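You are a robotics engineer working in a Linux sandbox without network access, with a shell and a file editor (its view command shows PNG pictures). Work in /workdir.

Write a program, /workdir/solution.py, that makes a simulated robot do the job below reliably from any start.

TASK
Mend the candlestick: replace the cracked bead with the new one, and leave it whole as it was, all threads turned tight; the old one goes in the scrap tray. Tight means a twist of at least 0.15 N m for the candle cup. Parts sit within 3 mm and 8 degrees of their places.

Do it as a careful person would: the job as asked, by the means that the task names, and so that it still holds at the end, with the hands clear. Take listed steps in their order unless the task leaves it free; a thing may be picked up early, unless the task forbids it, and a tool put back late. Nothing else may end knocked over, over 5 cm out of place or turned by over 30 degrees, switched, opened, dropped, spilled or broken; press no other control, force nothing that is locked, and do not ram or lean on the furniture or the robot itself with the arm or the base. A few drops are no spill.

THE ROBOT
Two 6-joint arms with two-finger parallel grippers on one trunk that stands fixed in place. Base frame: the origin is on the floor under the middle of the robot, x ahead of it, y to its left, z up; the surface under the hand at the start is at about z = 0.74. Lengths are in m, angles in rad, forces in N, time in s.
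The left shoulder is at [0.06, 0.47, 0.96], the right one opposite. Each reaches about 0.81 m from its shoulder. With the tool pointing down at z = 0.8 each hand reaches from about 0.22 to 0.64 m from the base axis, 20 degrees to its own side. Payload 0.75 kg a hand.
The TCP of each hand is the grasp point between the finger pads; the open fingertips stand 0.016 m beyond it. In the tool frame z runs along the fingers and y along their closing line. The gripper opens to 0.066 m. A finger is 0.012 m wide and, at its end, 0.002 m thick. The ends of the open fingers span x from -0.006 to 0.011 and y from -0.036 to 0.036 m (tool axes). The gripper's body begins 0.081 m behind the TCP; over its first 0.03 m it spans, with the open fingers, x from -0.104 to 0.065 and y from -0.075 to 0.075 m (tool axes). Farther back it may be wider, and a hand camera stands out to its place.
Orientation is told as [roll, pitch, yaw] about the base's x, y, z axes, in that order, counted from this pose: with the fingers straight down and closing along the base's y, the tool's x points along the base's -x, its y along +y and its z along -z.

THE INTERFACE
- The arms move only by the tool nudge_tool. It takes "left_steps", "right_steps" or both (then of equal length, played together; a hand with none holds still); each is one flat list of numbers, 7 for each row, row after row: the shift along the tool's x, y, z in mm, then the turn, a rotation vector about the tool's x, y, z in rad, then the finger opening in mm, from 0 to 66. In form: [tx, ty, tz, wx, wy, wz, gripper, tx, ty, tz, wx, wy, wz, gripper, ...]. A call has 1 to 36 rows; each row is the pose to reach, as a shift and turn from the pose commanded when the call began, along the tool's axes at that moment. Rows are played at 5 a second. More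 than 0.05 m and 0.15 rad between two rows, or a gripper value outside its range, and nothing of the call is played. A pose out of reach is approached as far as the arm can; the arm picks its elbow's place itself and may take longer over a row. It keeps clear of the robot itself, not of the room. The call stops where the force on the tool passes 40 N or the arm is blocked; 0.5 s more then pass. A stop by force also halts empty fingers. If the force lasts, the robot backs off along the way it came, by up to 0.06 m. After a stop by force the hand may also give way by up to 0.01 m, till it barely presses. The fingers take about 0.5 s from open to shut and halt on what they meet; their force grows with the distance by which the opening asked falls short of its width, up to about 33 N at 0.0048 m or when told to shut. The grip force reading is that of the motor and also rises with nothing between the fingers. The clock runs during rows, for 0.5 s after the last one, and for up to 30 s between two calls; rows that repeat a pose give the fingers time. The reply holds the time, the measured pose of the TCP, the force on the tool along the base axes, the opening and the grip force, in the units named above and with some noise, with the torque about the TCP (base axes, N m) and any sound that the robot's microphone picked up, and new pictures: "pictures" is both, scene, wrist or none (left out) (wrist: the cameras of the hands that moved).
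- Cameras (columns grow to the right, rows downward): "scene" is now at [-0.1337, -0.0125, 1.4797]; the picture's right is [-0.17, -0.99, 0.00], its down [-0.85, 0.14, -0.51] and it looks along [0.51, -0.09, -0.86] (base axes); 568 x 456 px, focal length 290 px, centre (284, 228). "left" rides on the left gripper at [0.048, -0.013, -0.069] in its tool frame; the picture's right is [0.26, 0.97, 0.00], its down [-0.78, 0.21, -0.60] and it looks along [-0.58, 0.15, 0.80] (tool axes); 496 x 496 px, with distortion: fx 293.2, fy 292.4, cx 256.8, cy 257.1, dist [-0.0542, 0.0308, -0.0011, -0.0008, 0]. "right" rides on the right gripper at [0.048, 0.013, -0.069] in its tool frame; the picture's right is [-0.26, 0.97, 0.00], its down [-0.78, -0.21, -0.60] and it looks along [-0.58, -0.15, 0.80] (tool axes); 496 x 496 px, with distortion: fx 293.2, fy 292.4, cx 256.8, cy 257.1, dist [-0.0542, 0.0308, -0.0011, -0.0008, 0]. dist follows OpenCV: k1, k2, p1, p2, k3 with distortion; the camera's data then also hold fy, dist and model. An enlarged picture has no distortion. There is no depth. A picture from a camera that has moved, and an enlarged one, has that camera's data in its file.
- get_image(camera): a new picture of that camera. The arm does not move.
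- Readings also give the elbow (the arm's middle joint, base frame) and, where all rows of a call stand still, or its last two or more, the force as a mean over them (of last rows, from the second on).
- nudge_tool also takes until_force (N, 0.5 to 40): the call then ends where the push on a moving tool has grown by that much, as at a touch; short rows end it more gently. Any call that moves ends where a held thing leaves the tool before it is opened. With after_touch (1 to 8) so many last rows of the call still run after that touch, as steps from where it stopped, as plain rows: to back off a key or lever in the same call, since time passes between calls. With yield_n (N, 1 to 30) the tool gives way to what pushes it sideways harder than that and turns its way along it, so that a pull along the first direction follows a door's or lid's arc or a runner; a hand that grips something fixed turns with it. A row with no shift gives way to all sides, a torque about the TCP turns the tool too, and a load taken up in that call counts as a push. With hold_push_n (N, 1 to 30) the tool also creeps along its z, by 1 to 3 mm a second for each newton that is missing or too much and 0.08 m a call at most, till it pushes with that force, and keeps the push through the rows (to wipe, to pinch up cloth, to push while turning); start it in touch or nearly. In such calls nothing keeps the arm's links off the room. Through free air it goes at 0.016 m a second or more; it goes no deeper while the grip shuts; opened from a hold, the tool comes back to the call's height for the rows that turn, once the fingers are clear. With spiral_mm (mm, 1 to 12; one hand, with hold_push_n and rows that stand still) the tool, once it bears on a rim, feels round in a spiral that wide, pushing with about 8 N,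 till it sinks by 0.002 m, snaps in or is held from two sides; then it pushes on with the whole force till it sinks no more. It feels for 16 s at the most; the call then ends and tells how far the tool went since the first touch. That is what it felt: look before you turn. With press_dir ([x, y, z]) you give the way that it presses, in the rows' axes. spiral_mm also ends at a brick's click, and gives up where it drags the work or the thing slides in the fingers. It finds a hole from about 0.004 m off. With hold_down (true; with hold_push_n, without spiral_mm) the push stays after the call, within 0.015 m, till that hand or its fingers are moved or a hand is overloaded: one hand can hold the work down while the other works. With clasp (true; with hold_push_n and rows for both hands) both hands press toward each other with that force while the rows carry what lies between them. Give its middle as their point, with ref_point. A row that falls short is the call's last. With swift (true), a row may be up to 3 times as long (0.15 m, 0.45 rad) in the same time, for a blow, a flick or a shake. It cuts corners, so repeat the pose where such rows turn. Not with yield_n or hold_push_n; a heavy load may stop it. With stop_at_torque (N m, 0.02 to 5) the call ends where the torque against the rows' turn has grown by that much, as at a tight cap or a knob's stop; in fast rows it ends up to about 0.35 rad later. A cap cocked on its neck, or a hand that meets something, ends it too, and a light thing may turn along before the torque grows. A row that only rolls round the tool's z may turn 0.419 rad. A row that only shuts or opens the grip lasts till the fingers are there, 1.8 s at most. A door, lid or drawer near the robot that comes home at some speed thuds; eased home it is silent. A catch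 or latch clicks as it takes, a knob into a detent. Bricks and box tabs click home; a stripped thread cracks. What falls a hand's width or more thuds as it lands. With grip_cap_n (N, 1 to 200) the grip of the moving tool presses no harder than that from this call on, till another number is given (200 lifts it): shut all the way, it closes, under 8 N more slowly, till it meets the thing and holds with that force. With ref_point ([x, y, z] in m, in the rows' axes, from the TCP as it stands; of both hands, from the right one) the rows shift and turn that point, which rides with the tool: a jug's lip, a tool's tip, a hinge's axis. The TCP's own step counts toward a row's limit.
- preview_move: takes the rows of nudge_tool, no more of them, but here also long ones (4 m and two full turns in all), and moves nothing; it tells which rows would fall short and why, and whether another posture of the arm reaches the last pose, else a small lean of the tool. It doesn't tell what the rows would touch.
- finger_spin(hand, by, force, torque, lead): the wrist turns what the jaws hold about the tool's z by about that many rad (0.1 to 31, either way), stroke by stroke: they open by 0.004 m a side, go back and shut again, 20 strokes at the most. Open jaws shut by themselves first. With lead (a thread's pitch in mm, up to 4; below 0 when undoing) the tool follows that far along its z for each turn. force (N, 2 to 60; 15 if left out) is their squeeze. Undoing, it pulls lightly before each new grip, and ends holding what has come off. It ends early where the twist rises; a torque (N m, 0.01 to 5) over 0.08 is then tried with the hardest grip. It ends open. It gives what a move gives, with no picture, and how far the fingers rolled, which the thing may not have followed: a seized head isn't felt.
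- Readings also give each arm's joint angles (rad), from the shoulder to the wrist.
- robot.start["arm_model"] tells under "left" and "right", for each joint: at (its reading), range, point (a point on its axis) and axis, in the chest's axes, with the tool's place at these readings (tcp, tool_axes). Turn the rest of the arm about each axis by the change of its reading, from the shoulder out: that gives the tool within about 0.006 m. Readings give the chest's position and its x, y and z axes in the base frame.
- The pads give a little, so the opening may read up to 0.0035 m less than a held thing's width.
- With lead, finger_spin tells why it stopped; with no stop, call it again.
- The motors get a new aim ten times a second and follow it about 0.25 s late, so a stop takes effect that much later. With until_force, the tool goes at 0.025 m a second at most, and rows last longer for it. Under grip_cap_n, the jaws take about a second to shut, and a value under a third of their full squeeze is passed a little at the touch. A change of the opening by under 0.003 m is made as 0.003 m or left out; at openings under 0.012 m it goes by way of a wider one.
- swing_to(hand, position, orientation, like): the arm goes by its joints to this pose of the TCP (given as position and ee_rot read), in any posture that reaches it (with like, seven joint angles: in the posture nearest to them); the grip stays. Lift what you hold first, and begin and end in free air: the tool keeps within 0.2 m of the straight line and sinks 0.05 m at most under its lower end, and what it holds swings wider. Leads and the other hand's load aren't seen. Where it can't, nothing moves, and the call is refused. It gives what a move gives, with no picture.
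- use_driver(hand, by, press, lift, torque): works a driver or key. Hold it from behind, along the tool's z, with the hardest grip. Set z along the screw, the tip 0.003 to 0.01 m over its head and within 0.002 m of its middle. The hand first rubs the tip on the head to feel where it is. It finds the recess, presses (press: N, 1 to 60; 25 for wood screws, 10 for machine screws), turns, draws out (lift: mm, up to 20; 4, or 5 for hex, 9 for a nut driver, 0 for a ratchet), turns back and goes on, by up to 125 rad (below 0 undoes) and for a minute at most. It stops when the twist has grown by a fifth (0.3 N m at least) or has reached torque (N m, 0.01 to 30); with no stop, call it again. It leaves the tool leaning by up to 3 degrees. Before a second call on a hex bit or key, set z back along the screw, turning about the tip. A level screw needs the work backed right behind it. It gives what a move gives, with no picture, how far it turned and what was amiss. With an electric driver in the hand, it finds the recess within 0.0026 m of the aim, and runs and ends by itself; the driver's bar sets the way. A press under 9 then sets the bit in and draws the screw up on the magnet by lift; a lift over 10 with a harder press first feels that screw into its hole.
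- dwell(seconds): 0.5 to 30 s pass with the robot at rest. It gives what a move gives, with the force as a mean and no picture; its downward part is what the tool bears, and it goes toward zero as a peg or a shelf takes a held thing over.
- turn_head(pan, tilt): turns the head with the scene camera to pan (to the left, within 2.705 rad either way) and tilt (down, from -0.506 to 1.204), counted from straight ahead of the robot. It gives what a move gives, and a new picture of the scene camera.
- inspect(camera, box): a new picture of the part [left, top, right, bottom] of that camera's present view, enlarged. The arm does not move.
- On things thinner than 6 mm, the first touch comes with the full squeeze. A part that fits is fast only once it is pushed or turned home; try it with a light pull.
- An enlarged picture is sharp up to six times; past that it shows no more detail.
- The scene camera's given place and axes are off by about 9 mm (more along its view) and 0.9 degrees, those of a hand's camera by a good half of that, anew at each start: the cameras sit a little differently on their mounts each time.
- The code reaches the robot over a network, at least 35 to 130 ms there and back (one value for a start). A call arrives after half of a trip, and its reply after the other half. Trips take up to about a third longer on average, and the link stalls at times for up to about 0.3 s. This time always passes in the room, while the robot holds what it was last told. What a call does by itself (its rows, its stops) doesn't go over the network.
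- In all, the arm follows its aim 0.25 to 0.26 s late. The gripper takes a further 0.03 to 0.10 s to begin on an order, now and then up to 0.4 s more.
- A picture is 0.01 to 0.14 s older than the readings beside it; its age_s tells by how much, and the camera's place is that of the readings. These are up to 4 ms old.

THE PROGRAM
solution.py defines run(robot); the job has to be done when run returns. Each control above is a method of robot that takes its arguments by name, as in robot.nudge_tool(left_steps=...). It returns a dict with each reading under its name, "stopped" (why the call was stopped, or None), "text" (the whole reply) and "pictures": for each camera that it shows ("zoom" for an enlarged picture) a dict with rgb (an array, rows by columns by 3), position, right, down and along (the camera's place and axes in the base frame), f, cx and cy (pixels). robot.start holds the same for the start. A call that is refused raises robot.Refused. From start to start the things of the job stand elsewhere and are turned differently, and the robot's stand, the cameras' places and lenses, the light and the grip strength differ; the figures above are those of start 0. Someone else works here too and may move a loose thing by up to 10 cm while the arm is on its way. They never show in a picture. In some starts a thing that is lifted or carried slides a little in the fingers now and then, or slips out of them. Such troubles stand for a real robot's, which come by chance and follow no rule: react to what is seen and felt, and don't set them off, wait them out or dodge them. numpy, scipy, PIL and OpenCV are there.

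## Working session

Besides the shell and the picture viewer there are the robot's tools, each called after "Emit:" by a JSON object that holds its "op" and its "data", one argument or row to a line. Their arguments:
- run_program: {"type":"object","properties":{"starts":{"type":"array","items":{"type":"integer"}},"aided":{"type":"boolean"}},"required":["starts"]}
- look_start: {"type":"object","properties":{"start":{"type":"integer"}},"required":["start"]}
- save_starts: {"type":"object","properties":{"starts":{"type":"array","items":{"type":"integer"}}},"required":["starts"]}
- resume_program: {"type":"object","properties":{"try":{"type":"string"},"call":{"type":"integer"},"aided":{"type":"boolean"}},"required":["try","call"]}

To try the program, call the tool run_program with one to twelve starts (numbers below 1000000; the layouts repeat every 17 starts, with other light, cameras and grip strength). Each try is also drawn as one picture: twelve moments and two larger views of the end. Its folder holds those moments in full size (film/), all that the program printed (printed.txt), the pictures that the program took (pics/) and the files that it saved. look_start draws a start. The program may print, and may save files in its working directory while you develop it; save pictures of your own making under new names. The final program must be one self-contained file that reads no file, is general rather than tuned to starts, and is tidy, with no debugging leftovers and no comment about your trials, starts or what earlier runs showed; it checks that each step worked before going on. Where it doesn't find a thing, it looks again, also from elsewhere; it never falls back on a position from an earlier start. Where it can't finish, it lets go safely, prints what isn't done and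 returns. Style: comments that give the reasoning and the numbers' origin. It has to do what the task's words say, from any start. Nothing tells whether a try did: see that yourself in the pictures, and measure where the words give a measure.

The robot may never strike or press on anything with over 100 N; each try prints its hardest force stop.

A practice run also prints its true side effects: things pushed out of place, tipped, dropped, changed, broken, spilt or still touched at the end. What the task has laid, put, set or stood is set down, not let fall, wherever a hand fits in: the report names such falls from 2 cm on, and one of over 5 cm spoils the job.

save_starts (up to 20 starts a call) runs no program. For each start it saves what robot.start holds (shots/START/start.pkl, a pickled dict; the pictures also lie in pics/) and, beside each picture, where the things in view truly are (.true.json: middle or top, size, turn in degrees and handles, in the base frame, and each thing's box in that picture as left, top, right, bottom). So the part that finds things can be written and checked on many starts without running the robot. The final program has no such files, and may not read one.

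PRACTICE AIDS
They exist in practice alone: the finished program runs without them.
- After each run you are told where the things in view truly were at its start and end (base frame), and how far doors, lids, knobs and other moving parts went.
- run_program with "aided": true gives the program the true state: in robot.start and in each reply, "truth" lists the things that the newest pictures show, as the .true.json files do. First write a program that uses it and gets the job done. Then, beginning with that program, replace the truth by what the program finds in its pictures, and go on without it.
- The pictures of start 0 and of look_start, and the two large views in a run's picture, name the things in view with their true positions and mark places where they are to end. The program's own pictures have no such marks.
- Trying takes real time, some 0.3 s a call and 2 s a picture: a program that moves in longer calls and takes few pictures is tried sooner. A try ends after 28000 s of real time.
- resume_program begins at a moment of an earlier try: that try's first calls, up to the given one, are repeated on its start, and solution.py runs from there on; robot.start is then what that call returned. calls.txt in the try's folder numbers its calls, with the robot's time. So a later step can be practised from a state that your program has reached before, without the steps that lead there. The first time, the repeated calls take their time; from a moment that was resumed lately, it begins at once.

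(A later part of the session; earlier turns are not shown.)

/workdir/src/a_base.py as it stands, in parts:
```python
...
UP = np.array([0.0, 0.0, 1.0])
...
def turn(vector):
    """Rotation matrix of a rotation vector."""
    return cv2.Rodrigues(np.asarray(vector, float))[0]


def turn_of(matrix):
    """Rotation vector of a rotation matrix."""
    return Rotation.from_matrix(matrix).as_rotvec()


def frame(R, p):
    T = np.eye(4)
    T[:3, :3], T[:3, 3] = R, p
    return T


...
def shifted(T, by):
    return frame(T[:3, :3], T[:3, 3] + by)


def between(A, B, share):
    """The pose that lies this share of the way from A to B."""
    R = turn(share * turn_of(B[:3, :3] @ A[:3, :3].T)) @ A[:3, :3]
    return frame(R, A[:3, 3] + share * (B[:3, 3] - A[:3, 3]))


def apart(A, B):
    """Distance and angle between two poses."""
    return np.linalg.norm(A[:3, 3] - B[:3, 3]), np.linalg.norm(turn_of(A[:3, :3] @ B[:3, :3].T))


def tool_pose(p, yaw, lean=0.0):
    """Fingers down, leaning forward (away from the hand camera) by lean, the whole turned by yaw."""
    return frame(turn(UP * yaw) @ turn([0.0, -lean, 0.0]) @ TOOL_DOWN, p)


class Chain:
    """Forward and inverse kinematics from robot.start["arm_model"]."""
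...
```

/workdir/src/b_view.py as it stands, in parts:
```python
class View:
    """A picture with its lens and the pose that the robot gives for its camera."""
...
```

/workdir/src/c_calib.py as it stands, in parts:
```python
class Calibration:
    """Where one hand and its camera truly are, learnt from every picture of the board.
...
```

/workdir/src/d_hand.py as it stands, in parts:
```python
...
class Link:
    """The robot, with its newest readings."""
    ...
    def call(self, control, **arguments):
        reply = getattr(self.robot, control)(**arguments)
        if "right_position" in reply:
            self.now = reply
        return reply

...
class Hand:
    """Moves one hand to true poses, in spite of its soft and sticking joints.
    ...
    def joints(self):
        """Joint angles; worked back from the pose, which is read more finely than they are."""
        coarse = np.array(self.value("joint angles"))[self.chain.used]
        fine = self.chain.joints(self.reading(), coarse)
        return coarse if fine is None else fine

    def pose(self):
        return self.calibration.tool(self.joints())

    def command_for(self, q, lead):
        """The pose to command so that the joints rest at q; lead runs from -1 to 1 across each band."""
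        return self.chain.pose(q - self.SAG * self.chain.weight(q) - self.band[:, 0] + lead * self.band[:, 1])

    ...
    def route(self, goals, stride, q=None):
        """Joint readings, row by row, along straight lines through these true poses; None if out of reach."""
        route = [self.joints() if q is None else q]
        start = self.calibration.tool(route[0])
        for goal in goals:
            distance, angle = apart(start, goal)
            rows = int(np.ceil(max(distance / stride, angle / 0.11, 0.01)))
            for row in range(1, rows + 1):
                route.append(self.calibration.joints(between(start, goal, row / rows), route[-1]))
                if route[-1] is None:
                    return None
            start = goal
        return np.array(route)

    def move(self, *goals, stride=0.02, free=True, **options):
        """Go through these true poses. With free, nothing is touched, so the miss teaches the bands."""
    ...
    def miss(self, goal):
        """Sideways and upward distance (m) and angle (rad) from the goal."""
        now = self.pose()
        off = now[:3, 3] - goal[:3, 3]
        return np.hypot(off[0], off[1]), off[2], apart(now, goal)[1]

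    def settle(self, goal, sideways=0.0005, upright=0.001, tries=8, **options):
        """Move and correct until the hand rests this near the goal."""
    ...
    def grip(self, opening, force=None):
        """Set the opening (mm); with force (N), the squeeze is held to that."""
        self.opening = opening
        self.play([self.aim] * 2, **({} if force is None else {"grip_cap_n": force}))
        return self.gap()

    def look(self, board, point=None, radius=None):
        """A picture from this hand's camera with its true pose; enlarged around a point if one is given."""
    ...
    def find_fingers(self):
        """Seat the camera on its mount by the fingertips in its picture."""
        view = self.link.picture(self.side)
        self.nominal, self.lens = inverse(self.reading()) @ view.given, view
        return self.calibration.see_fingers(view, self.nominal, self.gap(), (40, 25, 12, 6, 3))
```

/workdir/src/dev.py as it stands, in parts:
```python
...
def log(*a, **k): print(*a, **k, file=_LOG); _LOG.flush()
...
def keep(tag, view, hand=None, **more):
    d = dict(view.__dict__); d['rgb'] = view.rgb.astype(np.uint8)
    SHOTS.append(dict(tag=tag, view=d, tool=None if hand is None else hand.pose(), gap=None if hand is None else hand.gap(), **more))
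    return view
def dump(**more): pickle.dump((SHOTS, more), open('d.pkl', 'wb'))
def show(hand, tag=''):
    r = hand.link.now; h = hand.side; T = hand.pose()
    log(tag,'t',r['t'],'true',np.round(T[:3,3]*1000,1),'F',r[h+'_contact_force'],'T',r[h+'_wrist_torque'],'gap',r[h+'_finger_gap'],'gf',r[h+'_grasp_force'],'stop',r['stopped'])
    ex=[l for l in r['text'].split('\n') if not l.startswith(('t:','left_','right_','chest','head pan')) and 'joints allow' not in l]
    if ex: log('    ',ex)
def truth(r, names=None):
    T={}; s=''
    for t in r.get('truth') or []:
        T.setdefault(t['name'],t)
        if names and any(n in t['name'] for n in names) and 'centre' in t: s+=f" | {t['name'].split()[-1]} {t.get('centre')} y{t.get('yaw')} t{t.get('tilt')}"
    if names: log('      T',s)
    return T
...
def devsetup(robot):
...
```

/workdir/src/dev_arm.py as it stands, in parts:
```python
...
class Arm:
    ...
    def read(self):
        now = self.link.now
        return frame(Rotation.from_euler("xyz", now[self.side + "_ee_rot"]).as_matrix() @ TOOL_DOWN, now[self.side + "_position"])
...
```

```bash
cd /workdir && cat mont.py && python3 mont.py 2 600 runs/008_start1/pics/026_right.png runs/008_start1/pics/027_zoom.png runs/008_start1/pics/033_right.png runs/008_start1/pics/034_zoom.png; cat shots/1/pics/000_scene.true.json | python3 -c "
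import json,sys
d=json.load(sys.stdin)
for t in (d if isinstance(d,list) else d.get('things',d)): print(t)"
```

```text
import sys
from PIL import Image, ImageDraw
# usage: mont.py cols size files...
cols=int(sys.argv[1]); sz=int(sys.argv[2]); fs=sys.argv[3:]
rows=(len(fs)+cols-1)//cols
W=Image.new('RGB',(cols*sz,rows*sz))
for i,f in enumerate(fs):
    im=Image.open(f).convert('RGB'); k=sz/max(im.size); im=im.resize((int(im.width*k),int(im.height*k)),Image.LANCZOS)
    ImageDraw.Draw(im).text((3,3),f.split('/')[-1],fill=(255,255,0))
    W.paste(im,((i%cols)*sz,(i//cols)*sz))
W.save('/workdir/m.png')
{'name': 'silver stem', 'centre': [0.38, -0.048, 0.791], 'size': [0.023, 0.023, 0.03], 'yaw': -90.0, 'tilt': 0, 'foot_top_z': [0.776, 0.806], 'box': [234, 245, 241, 251]}
{'name': 'gilt collar', 'centre': [0.38, -0.048, 0.81], 'size': [0.027, 0.027, 0.009], 'yaw': -90.0, 'tilt': 0, 'foot_top_z': [0.806, 0.815]}
{'name': 'new bead', 'centre': [0.388, 0.09, 0.765], 'size': [0.032, 0.032, 0.026], 'yaw': 30.0, 'tilt': 0, 'foot_top_z': [0.752, 0.778], 'box': [195, 254, 205, 264]}
{'name': 'drip pan', 'centre': [0.38, -0.048, 0.855], 'size': [0.056, 0.056, 0.011], 'yaw': -90.0, 'tilt': 0, 'foot_top_z': [0.85, 0.861], 'box': [226, 229, 243, 242]}
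{'name': 'candle cup', 'centre': [0.38, -0.048, 0.873], 'size': [0.027, 0.027, 0.038], 'yaw': -90.0, 'tilt': 0, 'foot_top_z': [0.854, 0.892], 'box': [228, 226, 238, 238]}
{'name': 'cracked bead', 'centre': [0.38, -0.048, 0.828], 'size': [0.032, 0.032, 0.026], 'yaw': -90.0, 'tilt': 0, 'foot_top_z': [0.815, 0.841]}
{'name': 'candle scrap', 'top': [0.44, -0.228, 0.756], 'size': [0.104, 0.084], 'yaw': -90.0}
{'name': 'candlestick foot', 'centre': [0.38, -0.048, 0.808], 'size': [0.084, 0.084, 0.113], 'yaw': -90.0, 'tilt': 0, 'foot_top_z': [0.752, 0.865], 'box': [227, 243, 250, 262]}
{'name': 'repair board', 'centre': [0.38, -0.048, 0.75], 'size': [0.5, 0.24, 0.02], 'yaw': -90.0, 'tilt': 0, 'foot_top_z': [0.74, 0.76], 'box': [167, 215, 312, 304]}
{'name': 'scrap tray', 'centre': [0.44, -0.228, 0.766], 'size': [0.11, 0.09, 0.028], 'yaw': -90.0, 'tilt': 0, 'foot_top_z': [0.752, 0.78], 'box': [263, 214, 294, 239]}
```

View /workdir/m.png

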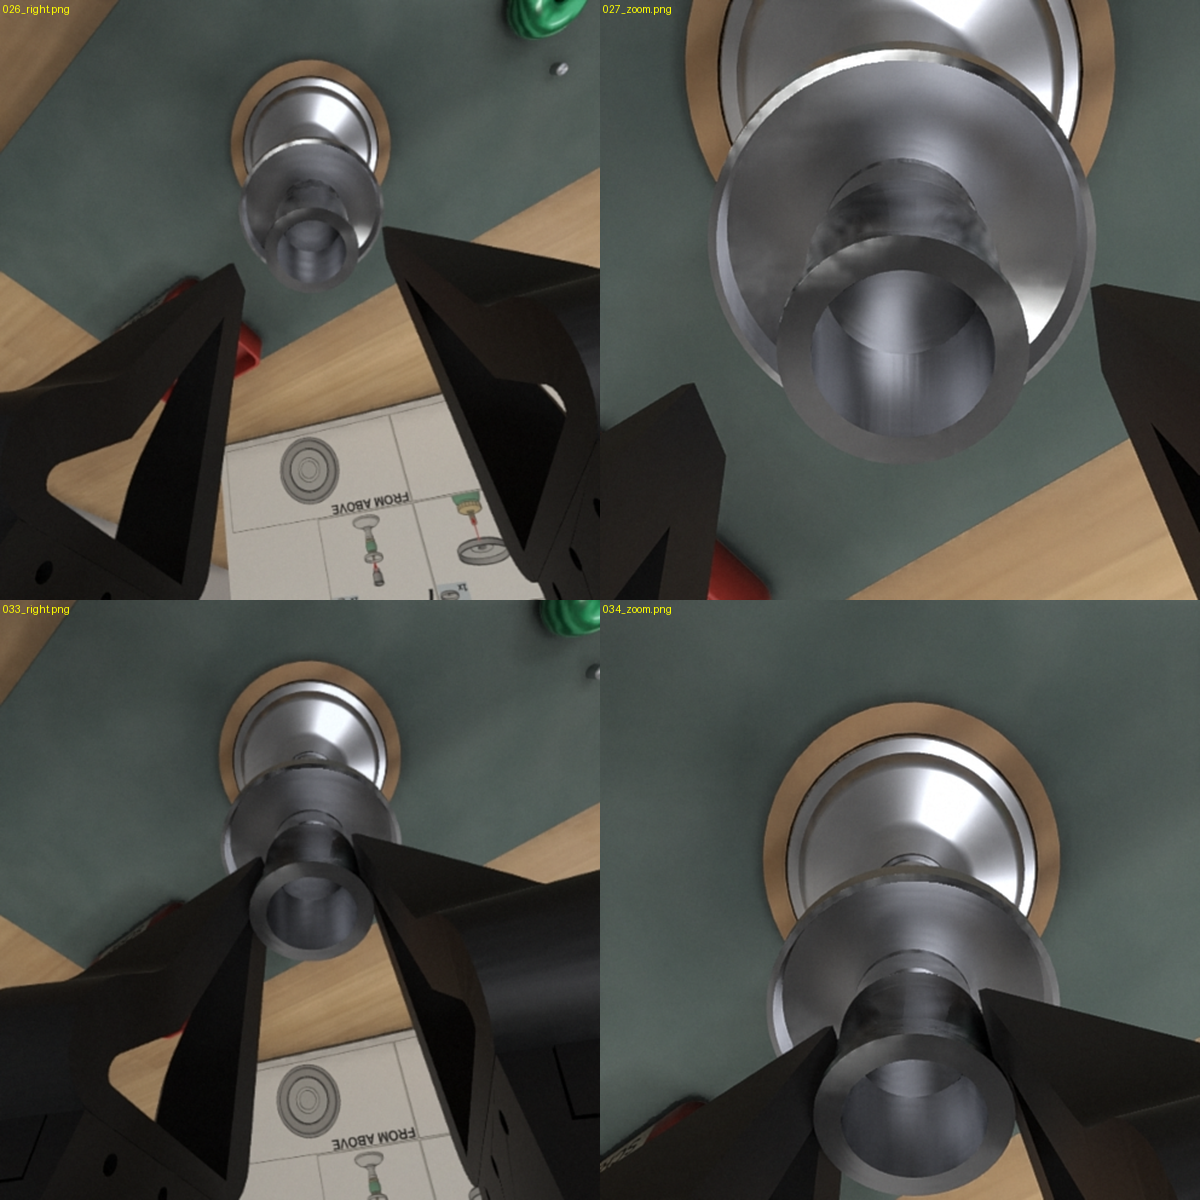

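```bash
cd /workdir && cat >> src/dev.py <<'EOF'

# ---- checkpoints for resume_program
import base64, zlib
CALLS=[0]
_call=Link.call
def _counted(self, control, **a):
    CALLS[0]+=1
    return _call(self, control, **a)
Link.call=_counted
def _strip(o):
    d={k:v for k,v in o.__dict__.items() if k not in ('link','robot')}
    return d
def hand_state(H):
    d=dict(aim=H.aim,opening=H.opening,band=H.band,band_cov=H.band_cov,nominal=H.nominal,x=H.calibration.x,cov=H.calibration.cov,chain=H.chain.__dict__)
    if hasattr(H,'lens'): d['lens']=dict(H.lens.__dict__,rgb=np.zeros((496,1,1),np.uint8))
    return d
def checkpoint(name,R,L,**more):
    s=dict(R=hand_state(R),L=hand_state(L),more=more,call=CALLS[0])
    open(f'ck_{name}.txt','w').write(base64.b64encode(zlib.compress(pickle.dumps(s))).decode())
    log('CHECKPOINT',name,CALLS[0])
def restore(robot,blob):
    s=pickle.loads(zlib.decompress(base64.b64decode(blob))); link=Link(robot); out=[]; CALLS[0]=s['call']
    for side,d in (('right',s['R']),('left',s['L'])):
        H=Hand.__new__(Hand); H.link=link; H.side=side; H.chain=Chain.__new__(Chain); H.chain.__dict__=d['chain']
        H.calibration=Calibration(H.chain); H.calibration.x=d['x']; H.calibration.cov=d['cov']
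        for k in ('aim','opening','band','band_cov','nominal'): setattr(H,k,d[k])
        if 'lens' in d: H.lens=View.__new__(View); H.lens.__dict__=d['lens']
        out.append(H)
    return link,out[0],out[1],s['more']
EOF
cat > mk.sh <<'EOF'
#!/bin/bash
# dev build: core + dev helpers + the given experiment (+ checkpoint file)
cd /workdir; cat src/a_base.py src/b_view.py src/c_calib.py src/d_hand.py src/dev.py > solution.py
if [ -n "$2" ]; then echo "BLOB='$(cat $2)'" >> solution.py; fi
cat $1 >> solution.py; python3 -m py_compile solution.py
EOF
cat > x2.py <<'EOF'
def run(robot):
    link,R,L,C,board,head,fw=devsetup(robot)
    def T(names=('cup','foot','pan')):
        return truth(link.call('inspect',camera='right',box=[100,0,400,300]),names)
    P=lambda z,yaw: tool_pose(C+z*UP,head+yaw)
    hl=np.arctan2(*(C-L.chain.shoulder)[1::-1]); fl=np.array([np.cos(hl),np.sin(hl),0])
    R.move(tool_pose(C-0.15*fw+0.25*UP,head))
    for d,z,yaw,lean in ((0.16,0.23,0,0),(0.12,0.20,0.8,0),(0.14,0.17,-0.6,0.2),(0.18,0.12,0,0.8)):
        L.move(tool_pose(C-d*fl+z*UP,hl+yaw,lean)); v=L.look(board); log(v.sees_board,L.calibration.last)
    log('left fingers',L.find_fingers(),L.calibration.x[13:16])
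    keep('side',L.look(board),L); keep('sidezoom',L.look(board,C+0.115*UP,0.04),L); keep('sidezoom2',L.look(board,C+0.05*UP,0.06),L)
    R.move(P(0.19,0)); R.look(board)
    R.opening=40
    A=2.4
    log(R.settle(P(0.165,-A)),R.miss(P(0.165,-A))); keep('above',R.look(board),R)
    z=0.134
    for stroke in range(14):
        checkpoint(f's{stroke}',R,L,C=C,head=head,z=z)
        log(stroke,R.settle(P(z,-A),stride=0.01),R.miss(P(z,-A)))
        R.grip(0,25); show(R,'gripped')
        z+=0.001*A/np.pi
        R.move(P(z,A),free=False); show(R,'turned'); T()
        R.grip(40)
        R.move(P(z,hl-head))
        keep(f'side{stroke}',L.look(board,C+0.115*UP,0.04),L); t=T()
        if t['candle cup']['tilt']>8: break
    checkpoint('end',R,L,C=C,head=head,z=z)
    dump(C=C)
EOF
./mk.sh x2.py
```

```text
(no output)
```

Emit:
{"op": "run_program", "data": {
  "starts": [1],
  "aided": true
}}

```text
start 1: the program crashed; ended at 70 s after 47 calls; force stops 0; side effects: none; picture: runs/009_start1/film.png
truly, at the start (base frame, m): silver stem middle [0.38, -0.048, 0.791], turned -90.0 degrees; gilt collar middle [0.38, -0.048, 0.81], turned -90.0 degrees; new bead middle [0.388, 0.09, 0.765], turned 30.0 degrees; drip pan middle [0.38, -0.048, 0.855], turned -90.0 degrees; candle cup middle [0.38, -0.048, 0.873], turned -90.0 degrees; cracked bead middle [0.38, -0.048, 0.828], turned -90.0 degrees; candle scrap top [0.44, -0.228, 0.756], turned -90.0 degrees; candlestick foot middle [0.38, -0.048, 0.808], turned -90.0 degrees; repair board middle [0.38, -0.048, 0.75], turned -90.0 degrees; scrap tray middle [0.44, -0.228, 0.766], turned -90.0 degrees
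truly, at the end (base frame, m): silver stem middle [0.38, -0.047, 0.791], turned -100.0 degrees; gilt collar middle [0.38, -0.047, 0.81], turned -100.0 degrees; new bead middle [0.388, 0.09, 0.765], turned 30.0 degrees; gilt collar middle [0.38, -0.047, 0.845], turned -100.0 degrees; drip pan middle [0.38, -0.047, 0.855], turned -100.0 degrees; candle cup middle [0.38, -0.047, 0.873], turned -121.0 degrees; cracked bead middle [0.38, -0.047, 0.828], turned -100.0 degrees; candle scrap top [0.44, -0.228, 0.756], turned -90.0 degrees; candlestick foot middle [0.38, -0.047, 0.808], turned -100.0 degrees; repair board middle [0.38, -0.048, 0.75], turned -90.0 degrees; scrap tray middle [0.44, -0.228, 0.766], turned -90.0 degrees; candlestick leaflet middle [0.734, -0.16, 0.873], turned -105.0 degrees
Traceback (most recent call last):
  File "solution.py", line 651, in run
    R.move(P(z,hl-head))
    ~~~~~~^^^^^^^^^^^^^^
  File "solution.py", line 504, in move
    done = self.play(aims, **options)
  File "solution.py", line 462, in play
    reply = self.link.call("nudge_tool", **{f"{self.side}_steps": [float(v) for v in rows]}, **options)
  File "solution.py", line 606, in _counted
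    return _call(self, control, **a)
  File "solution.py", line 401, in call
    reply = getattr(self.robot, control)(**arguments)
Refused: row 1 steps farther than a row can; nothing moved
```

```bash
cd /workdir && cat runs/009_start1/log.txt | cut -c1-330; ls runs/009_start1/pics | tail -20
```

```text
fingers False [0. 0. 0.]
fingers True [ 0.0039  0.0008 -0.006 ]
True (np.int64(76), np.int64(142), 70)
True (np.int64(72), np.int64(150), 9)
True (np.int64(68), np.int64(111), 6)
True (np.int64(90), np.int64(95), 6)
True (np.int64(74), np.int64(146), 70)
True (np.int64(69), np.int64(148), 25)
True (np.int64(79), np.int64(134), 10)
True (np.int64(73), np.int64(62), 11)
left fingers True [-0.004   0.0001  0.0029]
True (np.float64(0.0002708354381536363), np.float64(0.0005188373708198135), np.float64(0.004497318145160298))
CHECKPOINT s0 38
0 True (np.float64(0.0003575308265196941), np.float64(-0.0008211938742976876), np.float64(0.0015566041073704188))
gripped t 66.2 true [379.1 -48.4 885.7] F [-0.6, -1.9, 0.9] T [-0.02, -0.07, 0.0] gap 0.0269 gf 24.3 stop None
turned t 68.4 true [378.5 -47.3 885.6] F [3.5, 5.1, -0.3] T [-0.23, -0.09, 0.24] gap 0.0269 gf 24.7 stop None
     ['right hand out of reach, approached as far as the arm can: row 8 (row 8: joint 6 at its end (1 is at the shoulder); short by 0.004 m and 0.157 rad)']
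      T  | pan [0.38, -0.047, 0.855] y-100.0 t0 | cup [0.38, -0.047, 0.873] y-121.0 t0 | foot [0.38, -0.047, 0.808] y-100.0 t0
024_left.json
024_left.png
026_left.json
026_left.png
029_left.json
029_left.png
030_left.json
030_left.png
031_left.json
031_left.png
032_zoom.json
032_zoom.png
033_zoom.json
033_zoom.png
035_right.json
035_right.png
046_right.json
046_right.png
055_zoom.json
055_zoom.png
```

```bash
cd /workdir && python3 mont.py 3 500 runs/009_start1/pics/031_left.png runs/009_start1/pics/032_zoom.png runs/009_start1/pics/033_zoom.png
sed -i 's/R.move(P(z,A),free=False)/R.move(P(z-0.0004,0),P(z,A),free=False)/; s/log(stroke,R.settle(P(z,-A),stride=0.01)/R.move(P(z,0)) if stroke else 0; log(stroke,R.settle(P(z,-A),stride=0.01)/; s/R.move(P(z,hl-head))/R.move(P(z,hl-head+0*np.pi))/' x2.py && ./mk.sh x2.py
```

```text
(no output)
```

View /workdir/m.png

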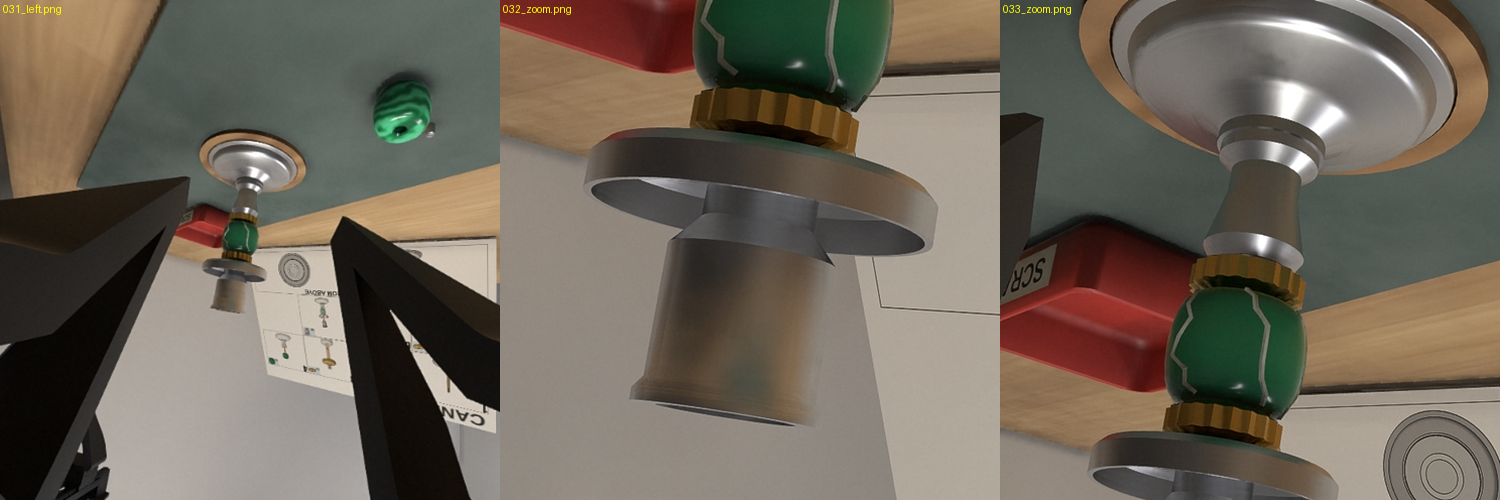

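Emit:
{"op": "run_program", "data": {
  "starts": [1],
  "aided": true
}}

```text
start 1: the program crashed; ended at 87 s after 55 calls; force stops 0; side effects: none; picture: runs/010_start1/film.png
truly, at the start (base frame, m): silver stem middle [0.38, -0.048, 0.791], turned -90.0 degrees; gilt collar middle [0.38, -0.048, 0.81], turned -90.0 degrees; new bead middle [0.388, 0.09, 0.765], turned 30.0 degrees; drip pan middle [0.38, -0.048, 0.855], turned -90.0 degrees; candle cup middle [0.38, -0.048, 0.873], turned -90.0 degrees; cracked bead middle [0.38, -0.048, 0.828], turned -90.0 degrees; candle scrap top [0.44, -0.228, 0.756], turned -90.0 degrees; candlestick foot middle [0.38, -0.048, 0.808], turned -90.0 degrees; repair board middle [0.38, -0.048, 0.75], turned -90.0 degrees; scrap tray middle [0.44, -0.228, 0.766], turned -90.0 degrees
truly, at the end (base frame, m): silver stem middle [0.38, -0.048, 0.791], turned -88.0 degrees; gilt collar middle [0.38, -0.048, 0.81], turned -88.0 degrees; new bead middle [0.388, 0.09, 0.765], turned 30.0 degrees; gilt collar middle [0.38, -0.048, 0.845], turned -87.0 degrees; drip pan middle [0.38, -0.048, 0.855], turned -87.0 degrees; candle cup middle [0.38, -0.048, 0.874], turned -178.0 degrees; cracked bead middle [0.38, -0.048, 0.828], turned -87.0 degrees; candle scrap top [0.44, -0.228, 0.756], turned -90.0 degrees; candlestick foot middle [0.38, -0.048, 0.808], turned -88.0 degrees; repair board middle [0.38, -0.048, 0.75], turned -90.0 degrees; scrap tray middle [0.44, -0.228, 0.766], turned -90.0 degrees; candlestick leaflet middle [0.734, -0.16, 0.873], turned -105.0 degrees
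Traceback (most recent call last):
  File "solution.py", line 646, in run
    R.move(P(z,0)) if stroke else 0; log(stroke,R.settle(P(z,-A),stride=0.01),R.miss(P(z,-A)))
    ~~~~~~^^^^^^^^
  File "solution.py", line 504, in move
    done = self.play(aims, **options)
  File "solution.py", line 462, in play
    reply = self.link.call("nudge_tool", **{f"{self.side}_steps": [float(v) for v in rows]}, **options)
  File "solution.py", line 606, in _counted
    return _call(self, control, **a)
  File "solution.py", line 401, in call
    reply = getattr(self.robot, control)(**arguments)
Refused: row 1 steps farther than a row can; nothing moved
```

```bash
cd /workdir && cat $(ls -d runs/* | tail -1)/log.txt | cut -c1-230 | sed 's/np.float64//g' | tail -n +12
```

```text
False ((0.0005534180126370782), (-9.633330605329782e-05), (0.0014448227890762543))
CHECKPOINT s0 38
0 False ((0.0011265406746569608), (0.0020789898051934985), (0.0040010664437007985))
gripped t 72.0 true [379.5 -45.7 887.7] F [-0.8, -0.7, -0.1] T [0.17, -0.15, -0.04] gap 0.0269 gf 24.0 stop None
turned t 82.6 true [380.1 -48.1 888. ] F [-0.1, -0.5, -0.5] T [-0.11, 0.07, 0.01] gap 0.0265 gf 23.4 stop None
      T  | pan [0.38, -0.049, 0.856] y-87.0 t0 | cup [0.38, -0.049, 0.874] y-178.0 t0 | foot [0.38, -0.048, 0.809] y-88.0 t0
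      T  | pan [0.38, -0.048, 0.855] y-87.0 t0 | cup [0.38, -0.048, 0.874] y-178.0 t0 | foot [0.38, -0.048, 0.808] y-88.0 t0
CHECKPOINT s1 54
```

```bash
cd /workdir && python3 - <<'EOF'
import re
s=open('src/a_base.py').read()
s=s.replace('''def between(A, B, share):
    """The pose that lies this share of the way from A to B."""
    R = turn(share * turn_of(B[:3, :3] @ A[:3, :3].T)) @ A[:3, :3]
    return frame(R, A[:3, 3] + share * (B[:3, 3] - A[:3, 3]))
''','''def wrapped(angle):
    return (angle + np.pi) % (2 * np.pi) - np.pi


def between(A, B, share, spin):
    """The pose this share of the way from A to B, on a way that turns by spin about the vertical."""
    rest = turn_of(turn(-spin * UP) @ B[:3, :3] @ A[:3, :3].T)
    return frame(turn(share * spin * UP) @ turn(share * rest) @ A[:3, :3], A[:3, 3] + share * (B[:3, 3] - A[:3, 3]))
''')
open('src/a_base.py','w').write(s)
s=open('src/d_hand.py').read()
s=s.replace('''            distance, angle = apart(start, goal)
            rows = int(np.ceil(max(distance / stride, angle / 0.11, 0.01)))
            for row in range(1, rows + 1):
                route.append(self.calibration.joints(between(start, goal, row / rows), route[-1]))
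''','''            spin = self.yaw(goal) - self.yaw(start)
            distance, angle = apart(start, between(start, goal, 0.1, spin))
            rows = int(np.ceil(10 * max(distance / stride, angle / 0.11, 0.001)))
            for row in range(1, rows + 1):
                route.append(self.calibration.joints(between(start, goal, row / rows, spin), route[-1]))
''')
s=s.replace('''    def command_for(self''','''    def heading(self, point):
        """The direction from the shoulder to this point: at that yaw the wrist's roll is in its middle."""
        return np.arctan2(*(point - self.chain.shoulder)[1::-1])

    def yaw(self, T):
        """The yaw of a pose, counted so that the wrist rolls through its middle and not against its stop."""
        heading = self.heading(T[:3, 3])
        return heading + wrapped(np.arctan2(-T[0, 1], T[1, 1]) - heading)

    def command_for(self''',1)
open('src/d_hand.py','w').write(s)
EOF
cat > x2.py <<'EOF'
def run(robot):
    link,R,L,C,board,head,fw=devsetup(robot)
    def T(names=('cup','foot','pan')):
        return truth(link.call('inspect',camera='right',box=[100,0,400,300]),names)
    P=lambda z,yaw: tool_pose(C+z*UP,head+yaw)
    hl=np.arctan2(*(C-L.chain.shoulder)[1::-1]); fl=np.array([np.cos(hl),np.sin(hl),0])
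    R.move(tool_pose(C-0.15*fw+0.25*UP,head))
    for d,z,yaw,lean in ((0.16,0.23,0,0),(0.12,0.20,0.8,0),(0.14,0.17,-0.6,0.2),(0.18,0.12,0,0.8)):
        L.move(tool_pose(C-d*fl+z*UP,hl+yaw,lean)); v=L.look(board); log(v.sees_board,L.calibration.last)
    log('left fingers',L.find_fingers(),L.calibration.x[13:16])
    keep('side',L.look(board),L); keep('sidezoom',L.look(board,C+0.115*UP,0.04),L); keep('sidezoom2',L.look(board,C+0.05*UP,0.06),L)
    R.move(P(0.19,0)); R.look(board)
    R.opening=40
    A=2.4
    log(R.settle(P(0.165,-A)),R.miss(P(0.165,-A))); keep('above',R.look(board),R)
    z=0.134
    for stroke in range(14):
        checkpoint(f's{stroke}',R,L,C=C,head=head,z=z)
        for k in range(8):
            R.move(P(z,-A),stride=0.01); e=R.pose()[:3,3]-C-z*UP; log('    e',e*1000)
            if np.hypot(*e[:2])<0.0006 and abs(e[2])<0.001: break
        R.grip(0,25); show(R,'gripped')
        z+=0.001*A/np.pi
        R.move(P(z,A),free=False); show(R,'turned'); T()
        R.grip(40)
        R.move(P(z,hl-head))
        keep(f'side{stroke}',L.look(board,C+0.115*UP,0.04),L); t=T()
        if t['candle cup']['tilt']>8: break
    checkpoint('end',R,L,C=C,head=head,z=z)
    dump(C=C)
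EOF
./mk.sh x2.py
```

```text
(no output)
```

Emit:
{"op": "run_program", "data": {
  "starts": [1],
  "aided": true
}}

```text
start 1: the program ran to its end; ended at 459 s after 207 calls; force stops 0; side effects: none; picture: runs/011_start1/film.png
truly, at the start (base frame, m): silver stem middle [0.38, -0.048, 0.791], turned -90.0 degrees; gilt collar middle [0.38, -0.048, 0.81], turned -90.0 degrees; new bead middle [0.388, 0.09, 0.765], turned 30.0 degrees; drip pan middle [0.38, -0.048, 0.855], turned -90.0 degrees; candle cup middle [0.38, -0.048, 0.873], turned -90.0 degrees; cracked bead middle [0.38, -0.048, 0.828], turned -90.0 degrees; candle scrap top [0.44, -0.228, 0.756], turned -90.0 degrees; candlestick foot middle [0.38, -0.048, 0.808], turned -90.0 degrees; repair board middle [0.38, -0.048, 0.75], turned -90.0 degrees; scrap tray middle [0.44, -0.228, 0.766], turned -90.0 degrees
truly, at the end (base frame, m): silver stem middle [0.381, -0.048, 0.791], turned -75.0 degrees; gilt collar middle [0.381, -0.048, 0.81], turned -75.0 degrees; new bead middle [0.388, 0.09, 0.765], turned 30.0 degrees; gilt collar middle [0.381, -0.048, 0.845], turned -74.0 degrees; drip pan middle [0.381, -0.048, 0.855], turned -74.0 degrees; candle cup middle [0.381, -0.048, 0.877], turned 155.0 degrees; cracked bead middle [0.381, -0.048, 0.828], turned -74.0 degrees; candle scrap top [0.44, -0.228, 0.756], turned -90.0 degrees; candlestick foot middle [0.381, -0.048, 0.808], turned -75.0 degrees; repair board middle [0.38, -0.048, 0.75], turned -90.0 degrees; scrap tray middle [0.44, -0.228, 0.766], turned -90.0 degrees; candlestick leaflet middle [0.734, -0.16, 0.873], turned -105.0 degrees
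```

```bash
cd /workdir && cat $(ls -d runs/* | tail -1)/log.txt | cut -c1-200 | sed 's/np.float64//g' | tail -n +12
```

```text
False ((0.0006287965888395019), (0.0006073042645330373), (0.004906896549708381))
CHECKPOINT s0 38
    e [ 0.3969  0.6663 -0.2776]
    e [-0.8902 -0.7376 -2.4575]
    e [-0.1801  0.0726 -0.4471]
gripped t 65.4 true [379.2 -47.3 885.6] F [-1.4, -0.9, -0.8] T [0.16, -0.17, 0.01] gap 0.0269 gf 24.0 stop None
turned t 76.0 true [379.8 -48.3 886.5] F [-1.4, -2.1, -4.4] T [-0.12, -0.08, -0.04] gap 0.0269 gf 24.5 stop None
      T  | pan [0.381, -0.049, 0.856] y-88.0 t0 | cup [0.381, -0.049, 0.874] y-176.0 t0 | foot [0.381, -0.049, 0.808] y-88.0 t0
      T  | pan [0.381, -0.049, 0.855] y-88.0 t0 | cup [0.381, -0.049, 0.874] y-176.0 t0 | foot [0.381, -0.049, 0.808] y-88.0 t0
CHECKPOINT s1 50
    e [-0.2903 -0.2378  0.0897]
gripped t 90.9 true [379.6 -48.  886.9] F [-1.3, -1.3, 0.2] T [0.03, -0.01, -0.03] gap 0.0265 gf 22.8 stop None
turned t 101.5 true [379.9 -47.7 887.6] F [1.0, 2.4, -1.7] T [-0.12, -0.08, -0.02] gap 0.0265 gf 22.9 stop None
      T  | pan [0.381, -0.048, 0.855] y-87.0 t0 | cup [0.381, -0.048, 0.874] y98.0 t0 | foot [0.381, -0.048, 0.808] y-88.0 t0
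      T  | pan [0.381, -0.048, 0.855] y-87.0 t0 | cup [0.381, -0.048, 0.874] y98.0 t0 | foot [0.381, -0.048, 0.808] y-88.0 t0
CHECKPOINT s2 60
    e [0.3188 0.0588 0.7145]
gripped t 116.5 true [379.9 -47.8 888.2] F [1.8, 3.0, 0.8] T [-0.05, -0.03, 0.01] gap 0.0269 gf 24.7 stop None
turned t 127.2 true [379.1 -47.8 889. ] F [3.4, 4.7, -0.6] T [-0.19, 0.11, -0.01] gap 0.0269 gf 24.5 stop None
      T  | pan [0.38, -0.048, 0.856] y-86.0 t0 | cup [0.38, -0.048, 0.875] y14.0 t0 | foot [0.38, -0.048, 0.808] y-87.0 t0
      T  | pan [0.38, -0.048, 0.855] y-86.0 t0 | cup [0.38, -0.048, 0.875] y14.0 t0 | foot [0.38, -0.048, 0.808] y-87.0 t0
CHECKPOINT s3 70
    e [0.8132 0.3569 1.2458]
    e [-0.1812 -0.2559  0.7357]
gripped t 143.4 true [379.4 -48.3 889. ] F [2.9, 3.5, 2.5] T [-0.2, 0.2, 0.04] gap 0.0265 gf 23.4 stop None
turned t 154.1 true [378.8 -47.6 889.8] F [-3.9, -5.0, -1.1] T [0.16, -0.14, -0.03] gap 0.0265 gf 23.0 stop None
      T  | pan [0.38, -0.048, 0.856] y-85.0 t0 | cup [0.38, -0.048, 0.876] y-72.0 t0 | foot [0.38, -0.048, 0.808] y-85.0 t0
      T  | pan [0.38, -0.048, 0.855] y-85.0 t0 | cup [0.38, -0.048, 0.876] y-72.0 t0 | foot [0.38, -0.048, 0.808] y-85.0 t0
CHECKPOINT s4 81
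    e [-0.5704  0.4508  0.5713]
    e [-0.068   0.7654  0.5926]
    e [-0.2753  0.4647 -0.4058]
gripped t 171.8 true [379.1 -47.2 889. ] F [-0.3, 1.5, -0.1] T [0.07, -0.06, 0.01] gap 0.0265 gf 24.4 stop None
turned t 182.4 true [380.2 -47.3 889.7] F [1.9, 3.3, -1.3] T [-0.21, 0.0, -0.02] gap 0.0265 gf 23.9 stop None
      T  | pan [0.381, -0.048, 0.856] y-78.0 t0 | cup [0.381, -0.048, 0.877] y-158.0 t0 | foot [0.381, -0.048, 0.808] y-78.0 t0
      T  | pan [0.381, -0.048, 0.855] y-78.0 t0 | cup [0.381, -0.048, 0.877] y-158.0 t0 | foot [0.381, -0.048, 0.808] y-78.0 t0
CHECKPOINT s5 93
    e [-1.3681 -0.1513 -2.8977]
    e [-1.2576 -0.6563 -2.1898]
    e [-0.7516 -0.4562  0.0177]
    e [-0.4503 -0.4562  0.3178]
    e [-0.2556 -0.4618  0.91  ]
gripped t 203.0 true [380.  -48.3 890.8] F [-0.9, -0.9, 0.8] T [-0.16, 0.08, 0.02] gap 0.0269 gf 24.3 stop None
turned t 213.7 true [378.4 -47.8 891.3] F [-2.6, -3.1, -0.4] T [0.0, -0.03, 0.01] gap 0.0269 gf 24.5 stop None
      T  | pan [0.38, -0.049, 0.855] y-75.0 t0 | cup [0.38, -0.048, 0.877] y117.0 t1 | foot [0.38, -0.049, 0.808] y-75.0 t0
      T  | pan [0.38, -0.049, 0.855] y-75.0 t0 | cup [0.38, -0.048, 0.877] y118.0 t0 | foot [0.38, -0.049, 0.808] y-75.0 t0
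CHECKPOINT s6 107
    e [-0.5676  0.6614 -0.8375]
    e [-0.9655  0.1472 -0.853 ]
    e [-0.7632  0.3508 -0.7518]
    e [-0.263   0.5559  0.2597]
    e [-0.1846  0.0305  0.1176]
gripped t 234.5 true [379.3 -47.7 890.7] F [1.3, 2.2, -0.1] T [0.0, 0.02, 0.02] gap 0.0265 gf 23.4 stop None
turned t 245.2 true [379.5 -48.1 892.2] F [0.8, 1.1, -1.0] T [-0.15, 0.06, 0.0] gap 0.0265 gf 24.2 stop None
      T  | pan [0.38, -0.049, 0.855] y-75.0 t0 | cup [0.38, -0.049, 0.878] y33.0 t0 | foot [0.38, -0.049, 0.808] y-75.0 t0
      T  | pan [0.38, -0.049, 0.855] y-75.0 t0 | cup [0.38, -0.049, 0.877] y33.0 t0 | foot [0.38, -0.049, 0.808] y-75.0 t0
CHECKPOINT s7 121
    e [ 0.5418  0.851  -0.0302]
    e [ 0.0476 -0.2542 -0.4073]
gripped t 261.6 true [379.5 -48.4 890.9] F [4.8, 7.8, -0.2] T [-0.21, 0.06, 0.06] gap 0.0265 gf 24.2 stop None
turned t 272.5 true [378.8 -48.5 893.3] F [-2.7, -3.2, -2.8] T [0.16, -0.09, -0.03] gap 0.0265 gf 24.4 stop None
      T  | pan [0.38, -0.049, 0.855] y-75.0 t0 | cup [0.38, -0.049, 0.88] y-53.0 t0 | foot [0.38, -0.049, 0.808] y-75.0 t0
      T  | pan [0.38, -0.049, 0.855] y-75.0 t0 | cup [0.38, -0.048, 0.877] y-53.0 t0 | foot [0.38, -0.049, 0.808] y-75.0 t0
CHECKPOINT s8 132
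    e [-0.9394 -0.5646 -0.4755]
    e [ 0.4525 -0.0588  1.0267]
    e [ 0.3577 -0.2598  1.1315]
    e [-0.642  -0.9783 -0.1954]
    e [0.0416 0.4351 0.5976]
gripped t 293.2 true [379.3 -47.3 892.5] F [5.0, 5.8, 3.1] T [-0.2, 0.06, 0.01] gap 0.0269 gf 24.6 stop None
turned t 303.8 true [379.7 -48.2 892.7] F [2.5, 3.1, -1.7] T [-0.03, -0.03, 0.02] gap 0.0265 gf 24.5 stop None
      T  | pan [0.38, -0.049, 0.855] y-75.0 t0 | cup [0.38, -0.049, 0.877] y-139.0 t0 | foot [0.38, -0.049, 0.808] y-75.0 t0
      T  | pan [0.38, -0.049, 0.855] y-75.0 t0 | cup [0.38, -0.049, 0.877] y-139.0 t0 | foot [0.38, -0.049, 0.808] y-75.0 t0
CHECKPOINT s9 146
    e [-0.2566 -0.8789 -0.4584]
    e [-0.3503 -1.0893  0.7324]
    e [-0.5506 -0.6831  0.8365]
    e [-0.3586 -0.1769  0.8361]
gripped t 322.7 true [379.1 -47.9 893.7] F [0.9, 2.2, -0.1] T [-0.07, 0.03, -0.03] gap 0.0265 gf 23.9 stop None
turned t 333.4 true [380.3 -47.5 893.8] F [2.4, 3.3, 3.8] T [-0.02, -0.01, -0.02] gap 0.0265 gf 24.1 stop None
      T  | pan [0.381, -0.048, 0.856] y-75.0 t0 | cup [0.381, -0.048, 0.877] y136.0 t0 | foot [0.381, -0.048, 0.808] y-75.0 t0
      T  | pan [0.381, -0.049, 0.855] y-75.0 t0 | cup [0.38, -0.049, 0.877] y135.0 t0 | foot [0.381, -0.049, 0.808] y-75.0 t0
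CHECKPOINT s10 159
    e [ 0.2563 -0.18    1.0645]
    e [0.7374 0.6389 0.6834]
    e [-0.4512 -0.9803 -0.8193]
    e [-0.1558 -0.6727 -1.013 ]
    e [-0.2493 -0.4881  0.4546]
gripped t 354.0 true [379.8 -48.5 894.1] F [1.4, 2.3, 0.3] T [-0.09, 0.06, 0.03] gap 0.0265 gf 24.5 stop None
turned t 364.7 true [379.3 -48.  896.1] F [4.4, 6.1, -0.4] T [-0.12, 0.07, 0.01] gap 0.0265 gf 24.2 stop None
      T  | pan [0.381, -0.049, 0.855] y-75.0 t0 | cup [0.38, -0.048, 0.879] y51.0 t0 | foot [0.381, -0.049, 0.808] y-75.0 t0
      T  | pan [0.381, -0.049, 0.855] y-75.0 t0 | cup [0.381, -0.048, 0.877] y51.0 t0 | foot [0.381, -0.049, 0.808] y-75.0 t0
CHECKPOINT s11 173
    e [ 0.0601 -0.5798  0.314 ]
gripped t 379.7 true [379.9 -48.3 894.9] F [-2.5, -2.8, 0.2] T [0.04, -0.12, 0.0] gap 0.0265 gf 24.5 stop None
turned t 390.3 true [379.1 -47.8 895.7] F [2.8, 3.8, -0.2] T [-0.19, 0.1, 0.02] gap 0.0265 gf 24.7 stop None
      T  | pan [0.381, -0.048, 0.855] y-75.0 t0 | cup [0.381, -0.048, 0.878] y-34.0 t0 | foot [0.381, -0.048, 0.808] y-75.0 t0
      T  | pan [0.381, -0.048, 0.855] y-75.0 t0 | cup [0.381, -0.048, 0.877] y-34.0 t0 | foot [0.381, -0.048, 0.808] y-75.0 t0
CHECKPOINT s12 183
    e [ 0.7486 -0.1899  0.9215]
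    e [0.5479 0.7379 1.1675]
    e [-0.5319 -0.2779  0.4555]
    e [-0.4298 -0.0757  0.656 ]
gripped t 409.4 true [379.7 -48.1 895.8] F [-1.3, -0.9, 0.6] T [-0.03, 0.09, -0.02] gap 0.0265 gf 23.5 stop None
turned t 420.1 true [380.2 -47.6 896. ] F [0.8, 0.1, 1.1] T [0.04, -0.06, -0.04] gap 0.0265 gf 23.6 stop None
      T  | pan [0.381, -0.048, 0.855] y-75.0 t0 | cup [0.381, -0.048, 0.877] y-119.0 t0 | foot [0.381, -0.048, 0.808] y-75.0 t0
      T  | pan [0.381, -0.048, 0.855] y-75.0 t0 | cup [0.381, -0.048, 0.877] y-120.0 t0 | foot [0.381, -0.048, 0.808] y-75.0 t0
CHECKPOINT s13 196
    e [-0.736  -0.799  -0.0398]
    e [-0.1479 -0.0843  0.074 ]
gripped t 436.6 true [380.2 -48.  896.1] F [-1.0, -1.4, -0.2] T [-0.01, 0.01, -0.01] gap 0.0269 gf 23.9 stop None
turned t 447.2 true [380.4 -47.4 896.3] F [2.6, 4.4, -0.6] T [-0.2, 0.09, 0.04] gap 0.0269 gf 23.9 stop None
      T  | pan [0.381, -0.048, 0.855] y-74.0 t0 | cup [0.381, -0.048, 0.877] y155.0 t0 | foot [0.381, -0.048, 0.808] y-75.0 t0
      T  | pan [0.381, -0.048, 0.855] y-74.0 t0 | cup [0.381, -0.048, 0.877] y155.0 t0 | foot [0.381, -0.048, 0.808] y-75.0 t0
CHECKPOINT end 207
```

```bash
cd /workdir && cat > x3.py <<'EOF'
def run(robot):
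    link,R,L,m=restore(robot,BLOB); C=m['C']; head=m['head']; board=frame(np.eye(3),C)
    def T(names):
        return truth(link.call('inspect',camera='right',box=[60,0,440,380]),names)
    def P(p,z,yaw=0):
        p=np.array([p[0],p[1],0.752+z]); G=tool_pose(p,R.heading(p)+yaw)
        return shifted(G,-0.003*G[:3,0])
    def shots(tag,p,z,r=0.035):
        q=np.array([p[0],p[1],0.752+z])
        keep(tag+'_R',R.look(board),R); keep(tag+'_Rz',R.look(board,q,r),R); keep(tag+'_Lz',L.look(board,q,r),L)
    parts=[('cup',0.106,0.016,40,C+[-0.07,-0.09,0]),('pan',0.098,0.002,66,C+[-0.07,-0.15,0]),('collar',0.089,0.002,44,C+[-0.07,-0.21,0]),('cracked',0.063,0.004,48,C+[0.06,-0.18,0])]
    for name,bottom,tip,opening,park in parts:
        dz=tip+0.016
        R.grip(opening)
        R.move(P(C,0.16)); shots(name+'_above',C,bottom+0.01)
        R.settle(P(C,bottom+dz),stride=0.008); shots(name+'_around',C,bottom+0.01)
        R.grip(0,15); show(R,name+' gripped'); shots(name+'_gripped',C,bottom+0.01); T([name,'foot'])
        R.move(P(C,0.125+dz),stride=0.005,free=False); show(R,'lifted'); shots(name+'_lifted',C,0.12);  T([name,'foot'])
        floor=0.004 if name=='cracked' else 0
        R.move(P(park,0.125+dz),P(park,floor+dz+0.02)); R.look(board); R.settle(P(park,floor+dz+0.005)); show(R,'near'); T([name])
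        R.move(P(park,floor+dz),stride=0.002,free=False); show(R,'down'); T([name])
        R.grip(opening); T([name])
        R.move(P(park,0.07)); keep(name+'_parked',R.look(board),R); keep(name+'_parkedz',R.look(board,park+0.01*UP,0.035),R); T([name])
        R.move(P(park,0.16))
        checkpoint(name,R,L,C=C,head=head)
    R.move(P(C,0.15)); shots('rod',C,0.095)
    checkpoint('bare',R,L,C=C,head=head)
    dump(C=C)
EOF
./mk.sh x3.py runs/011_start1/ck_end.txt
```

```text
(no output)
```

Emit:
{"op": "resume_program", "data": {
  "try": "runs/011_start1",
  "call": 207,
  "aided": true
}}

```text
start 1: the program ran to its end; ended at 621 s after 168 calls; force stops 0; side effects: none; picture: runs/012_start1/film.png
truly, at the start (base frame, m): silver stem middle [0.38, -0.048, 0.791], turned -90.0 degrees; gilt collar middle [0.38, -0.048, 0.81], turned -90.0 degrees; new bead middle [0.388, 0.09, 0.765], turned 30.0 degrees; drip pan middle [0.38, -0.048, 0.855], turned -90.0 degrees; candle cup middle [0.38, -0.048, 0.873], turned -90.0 degrees; cracked bead middle [0.38, -0.048, 0.828], turned -90.0 degrees; candle scrap top [0.44, -0.228, 0.756], turned -90.0 degrees; candlestick foot middle [0.38, -0.048, 0.808], turned -90.0 degrees; repair board middle [0.38, -0.048, 0.75], turned -90.0 degrees; scrap tray middle [0.44, -0.228, 0.766], turned -90.0 degrees
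truly, at the end (base frame, m): silver stem middle [0.381, -0.048, 0.791], turned -75.0 degrees; gilt collar middle [0.381, -0.048, 0.81], turned -75.0 degrees; new bead middle [0.388, 0.09, 0.765], turned 30.0 degrees; gilt collar middle [0.311, -0.258, 0.756], turned -87.0 degrees; drip pan middle [0.31, -0.199, 0.757], turned -80.0 degrees; candle cup middle [0.31, -0.139, 0.771], turned 155.0 degrees; cracked bead middle [0.44, -0.228, 0.769], turned -94.0 degrees; candle scrap top [0.44, -0.228, 0.756], turned -90.0 degrees; candlestick foot middle [0.381, -0.048, 0.808], turned -75.0 degrees; repair board middle [0.38, -0.048, 0.75], turned -90.0 degrees; scrap tray middle [0.44, -0.228, 0.766], turned -90.0 degrees; candlestick leaflet middle [0.734, -0.16, 0.873], turned -105.0 degrees
```

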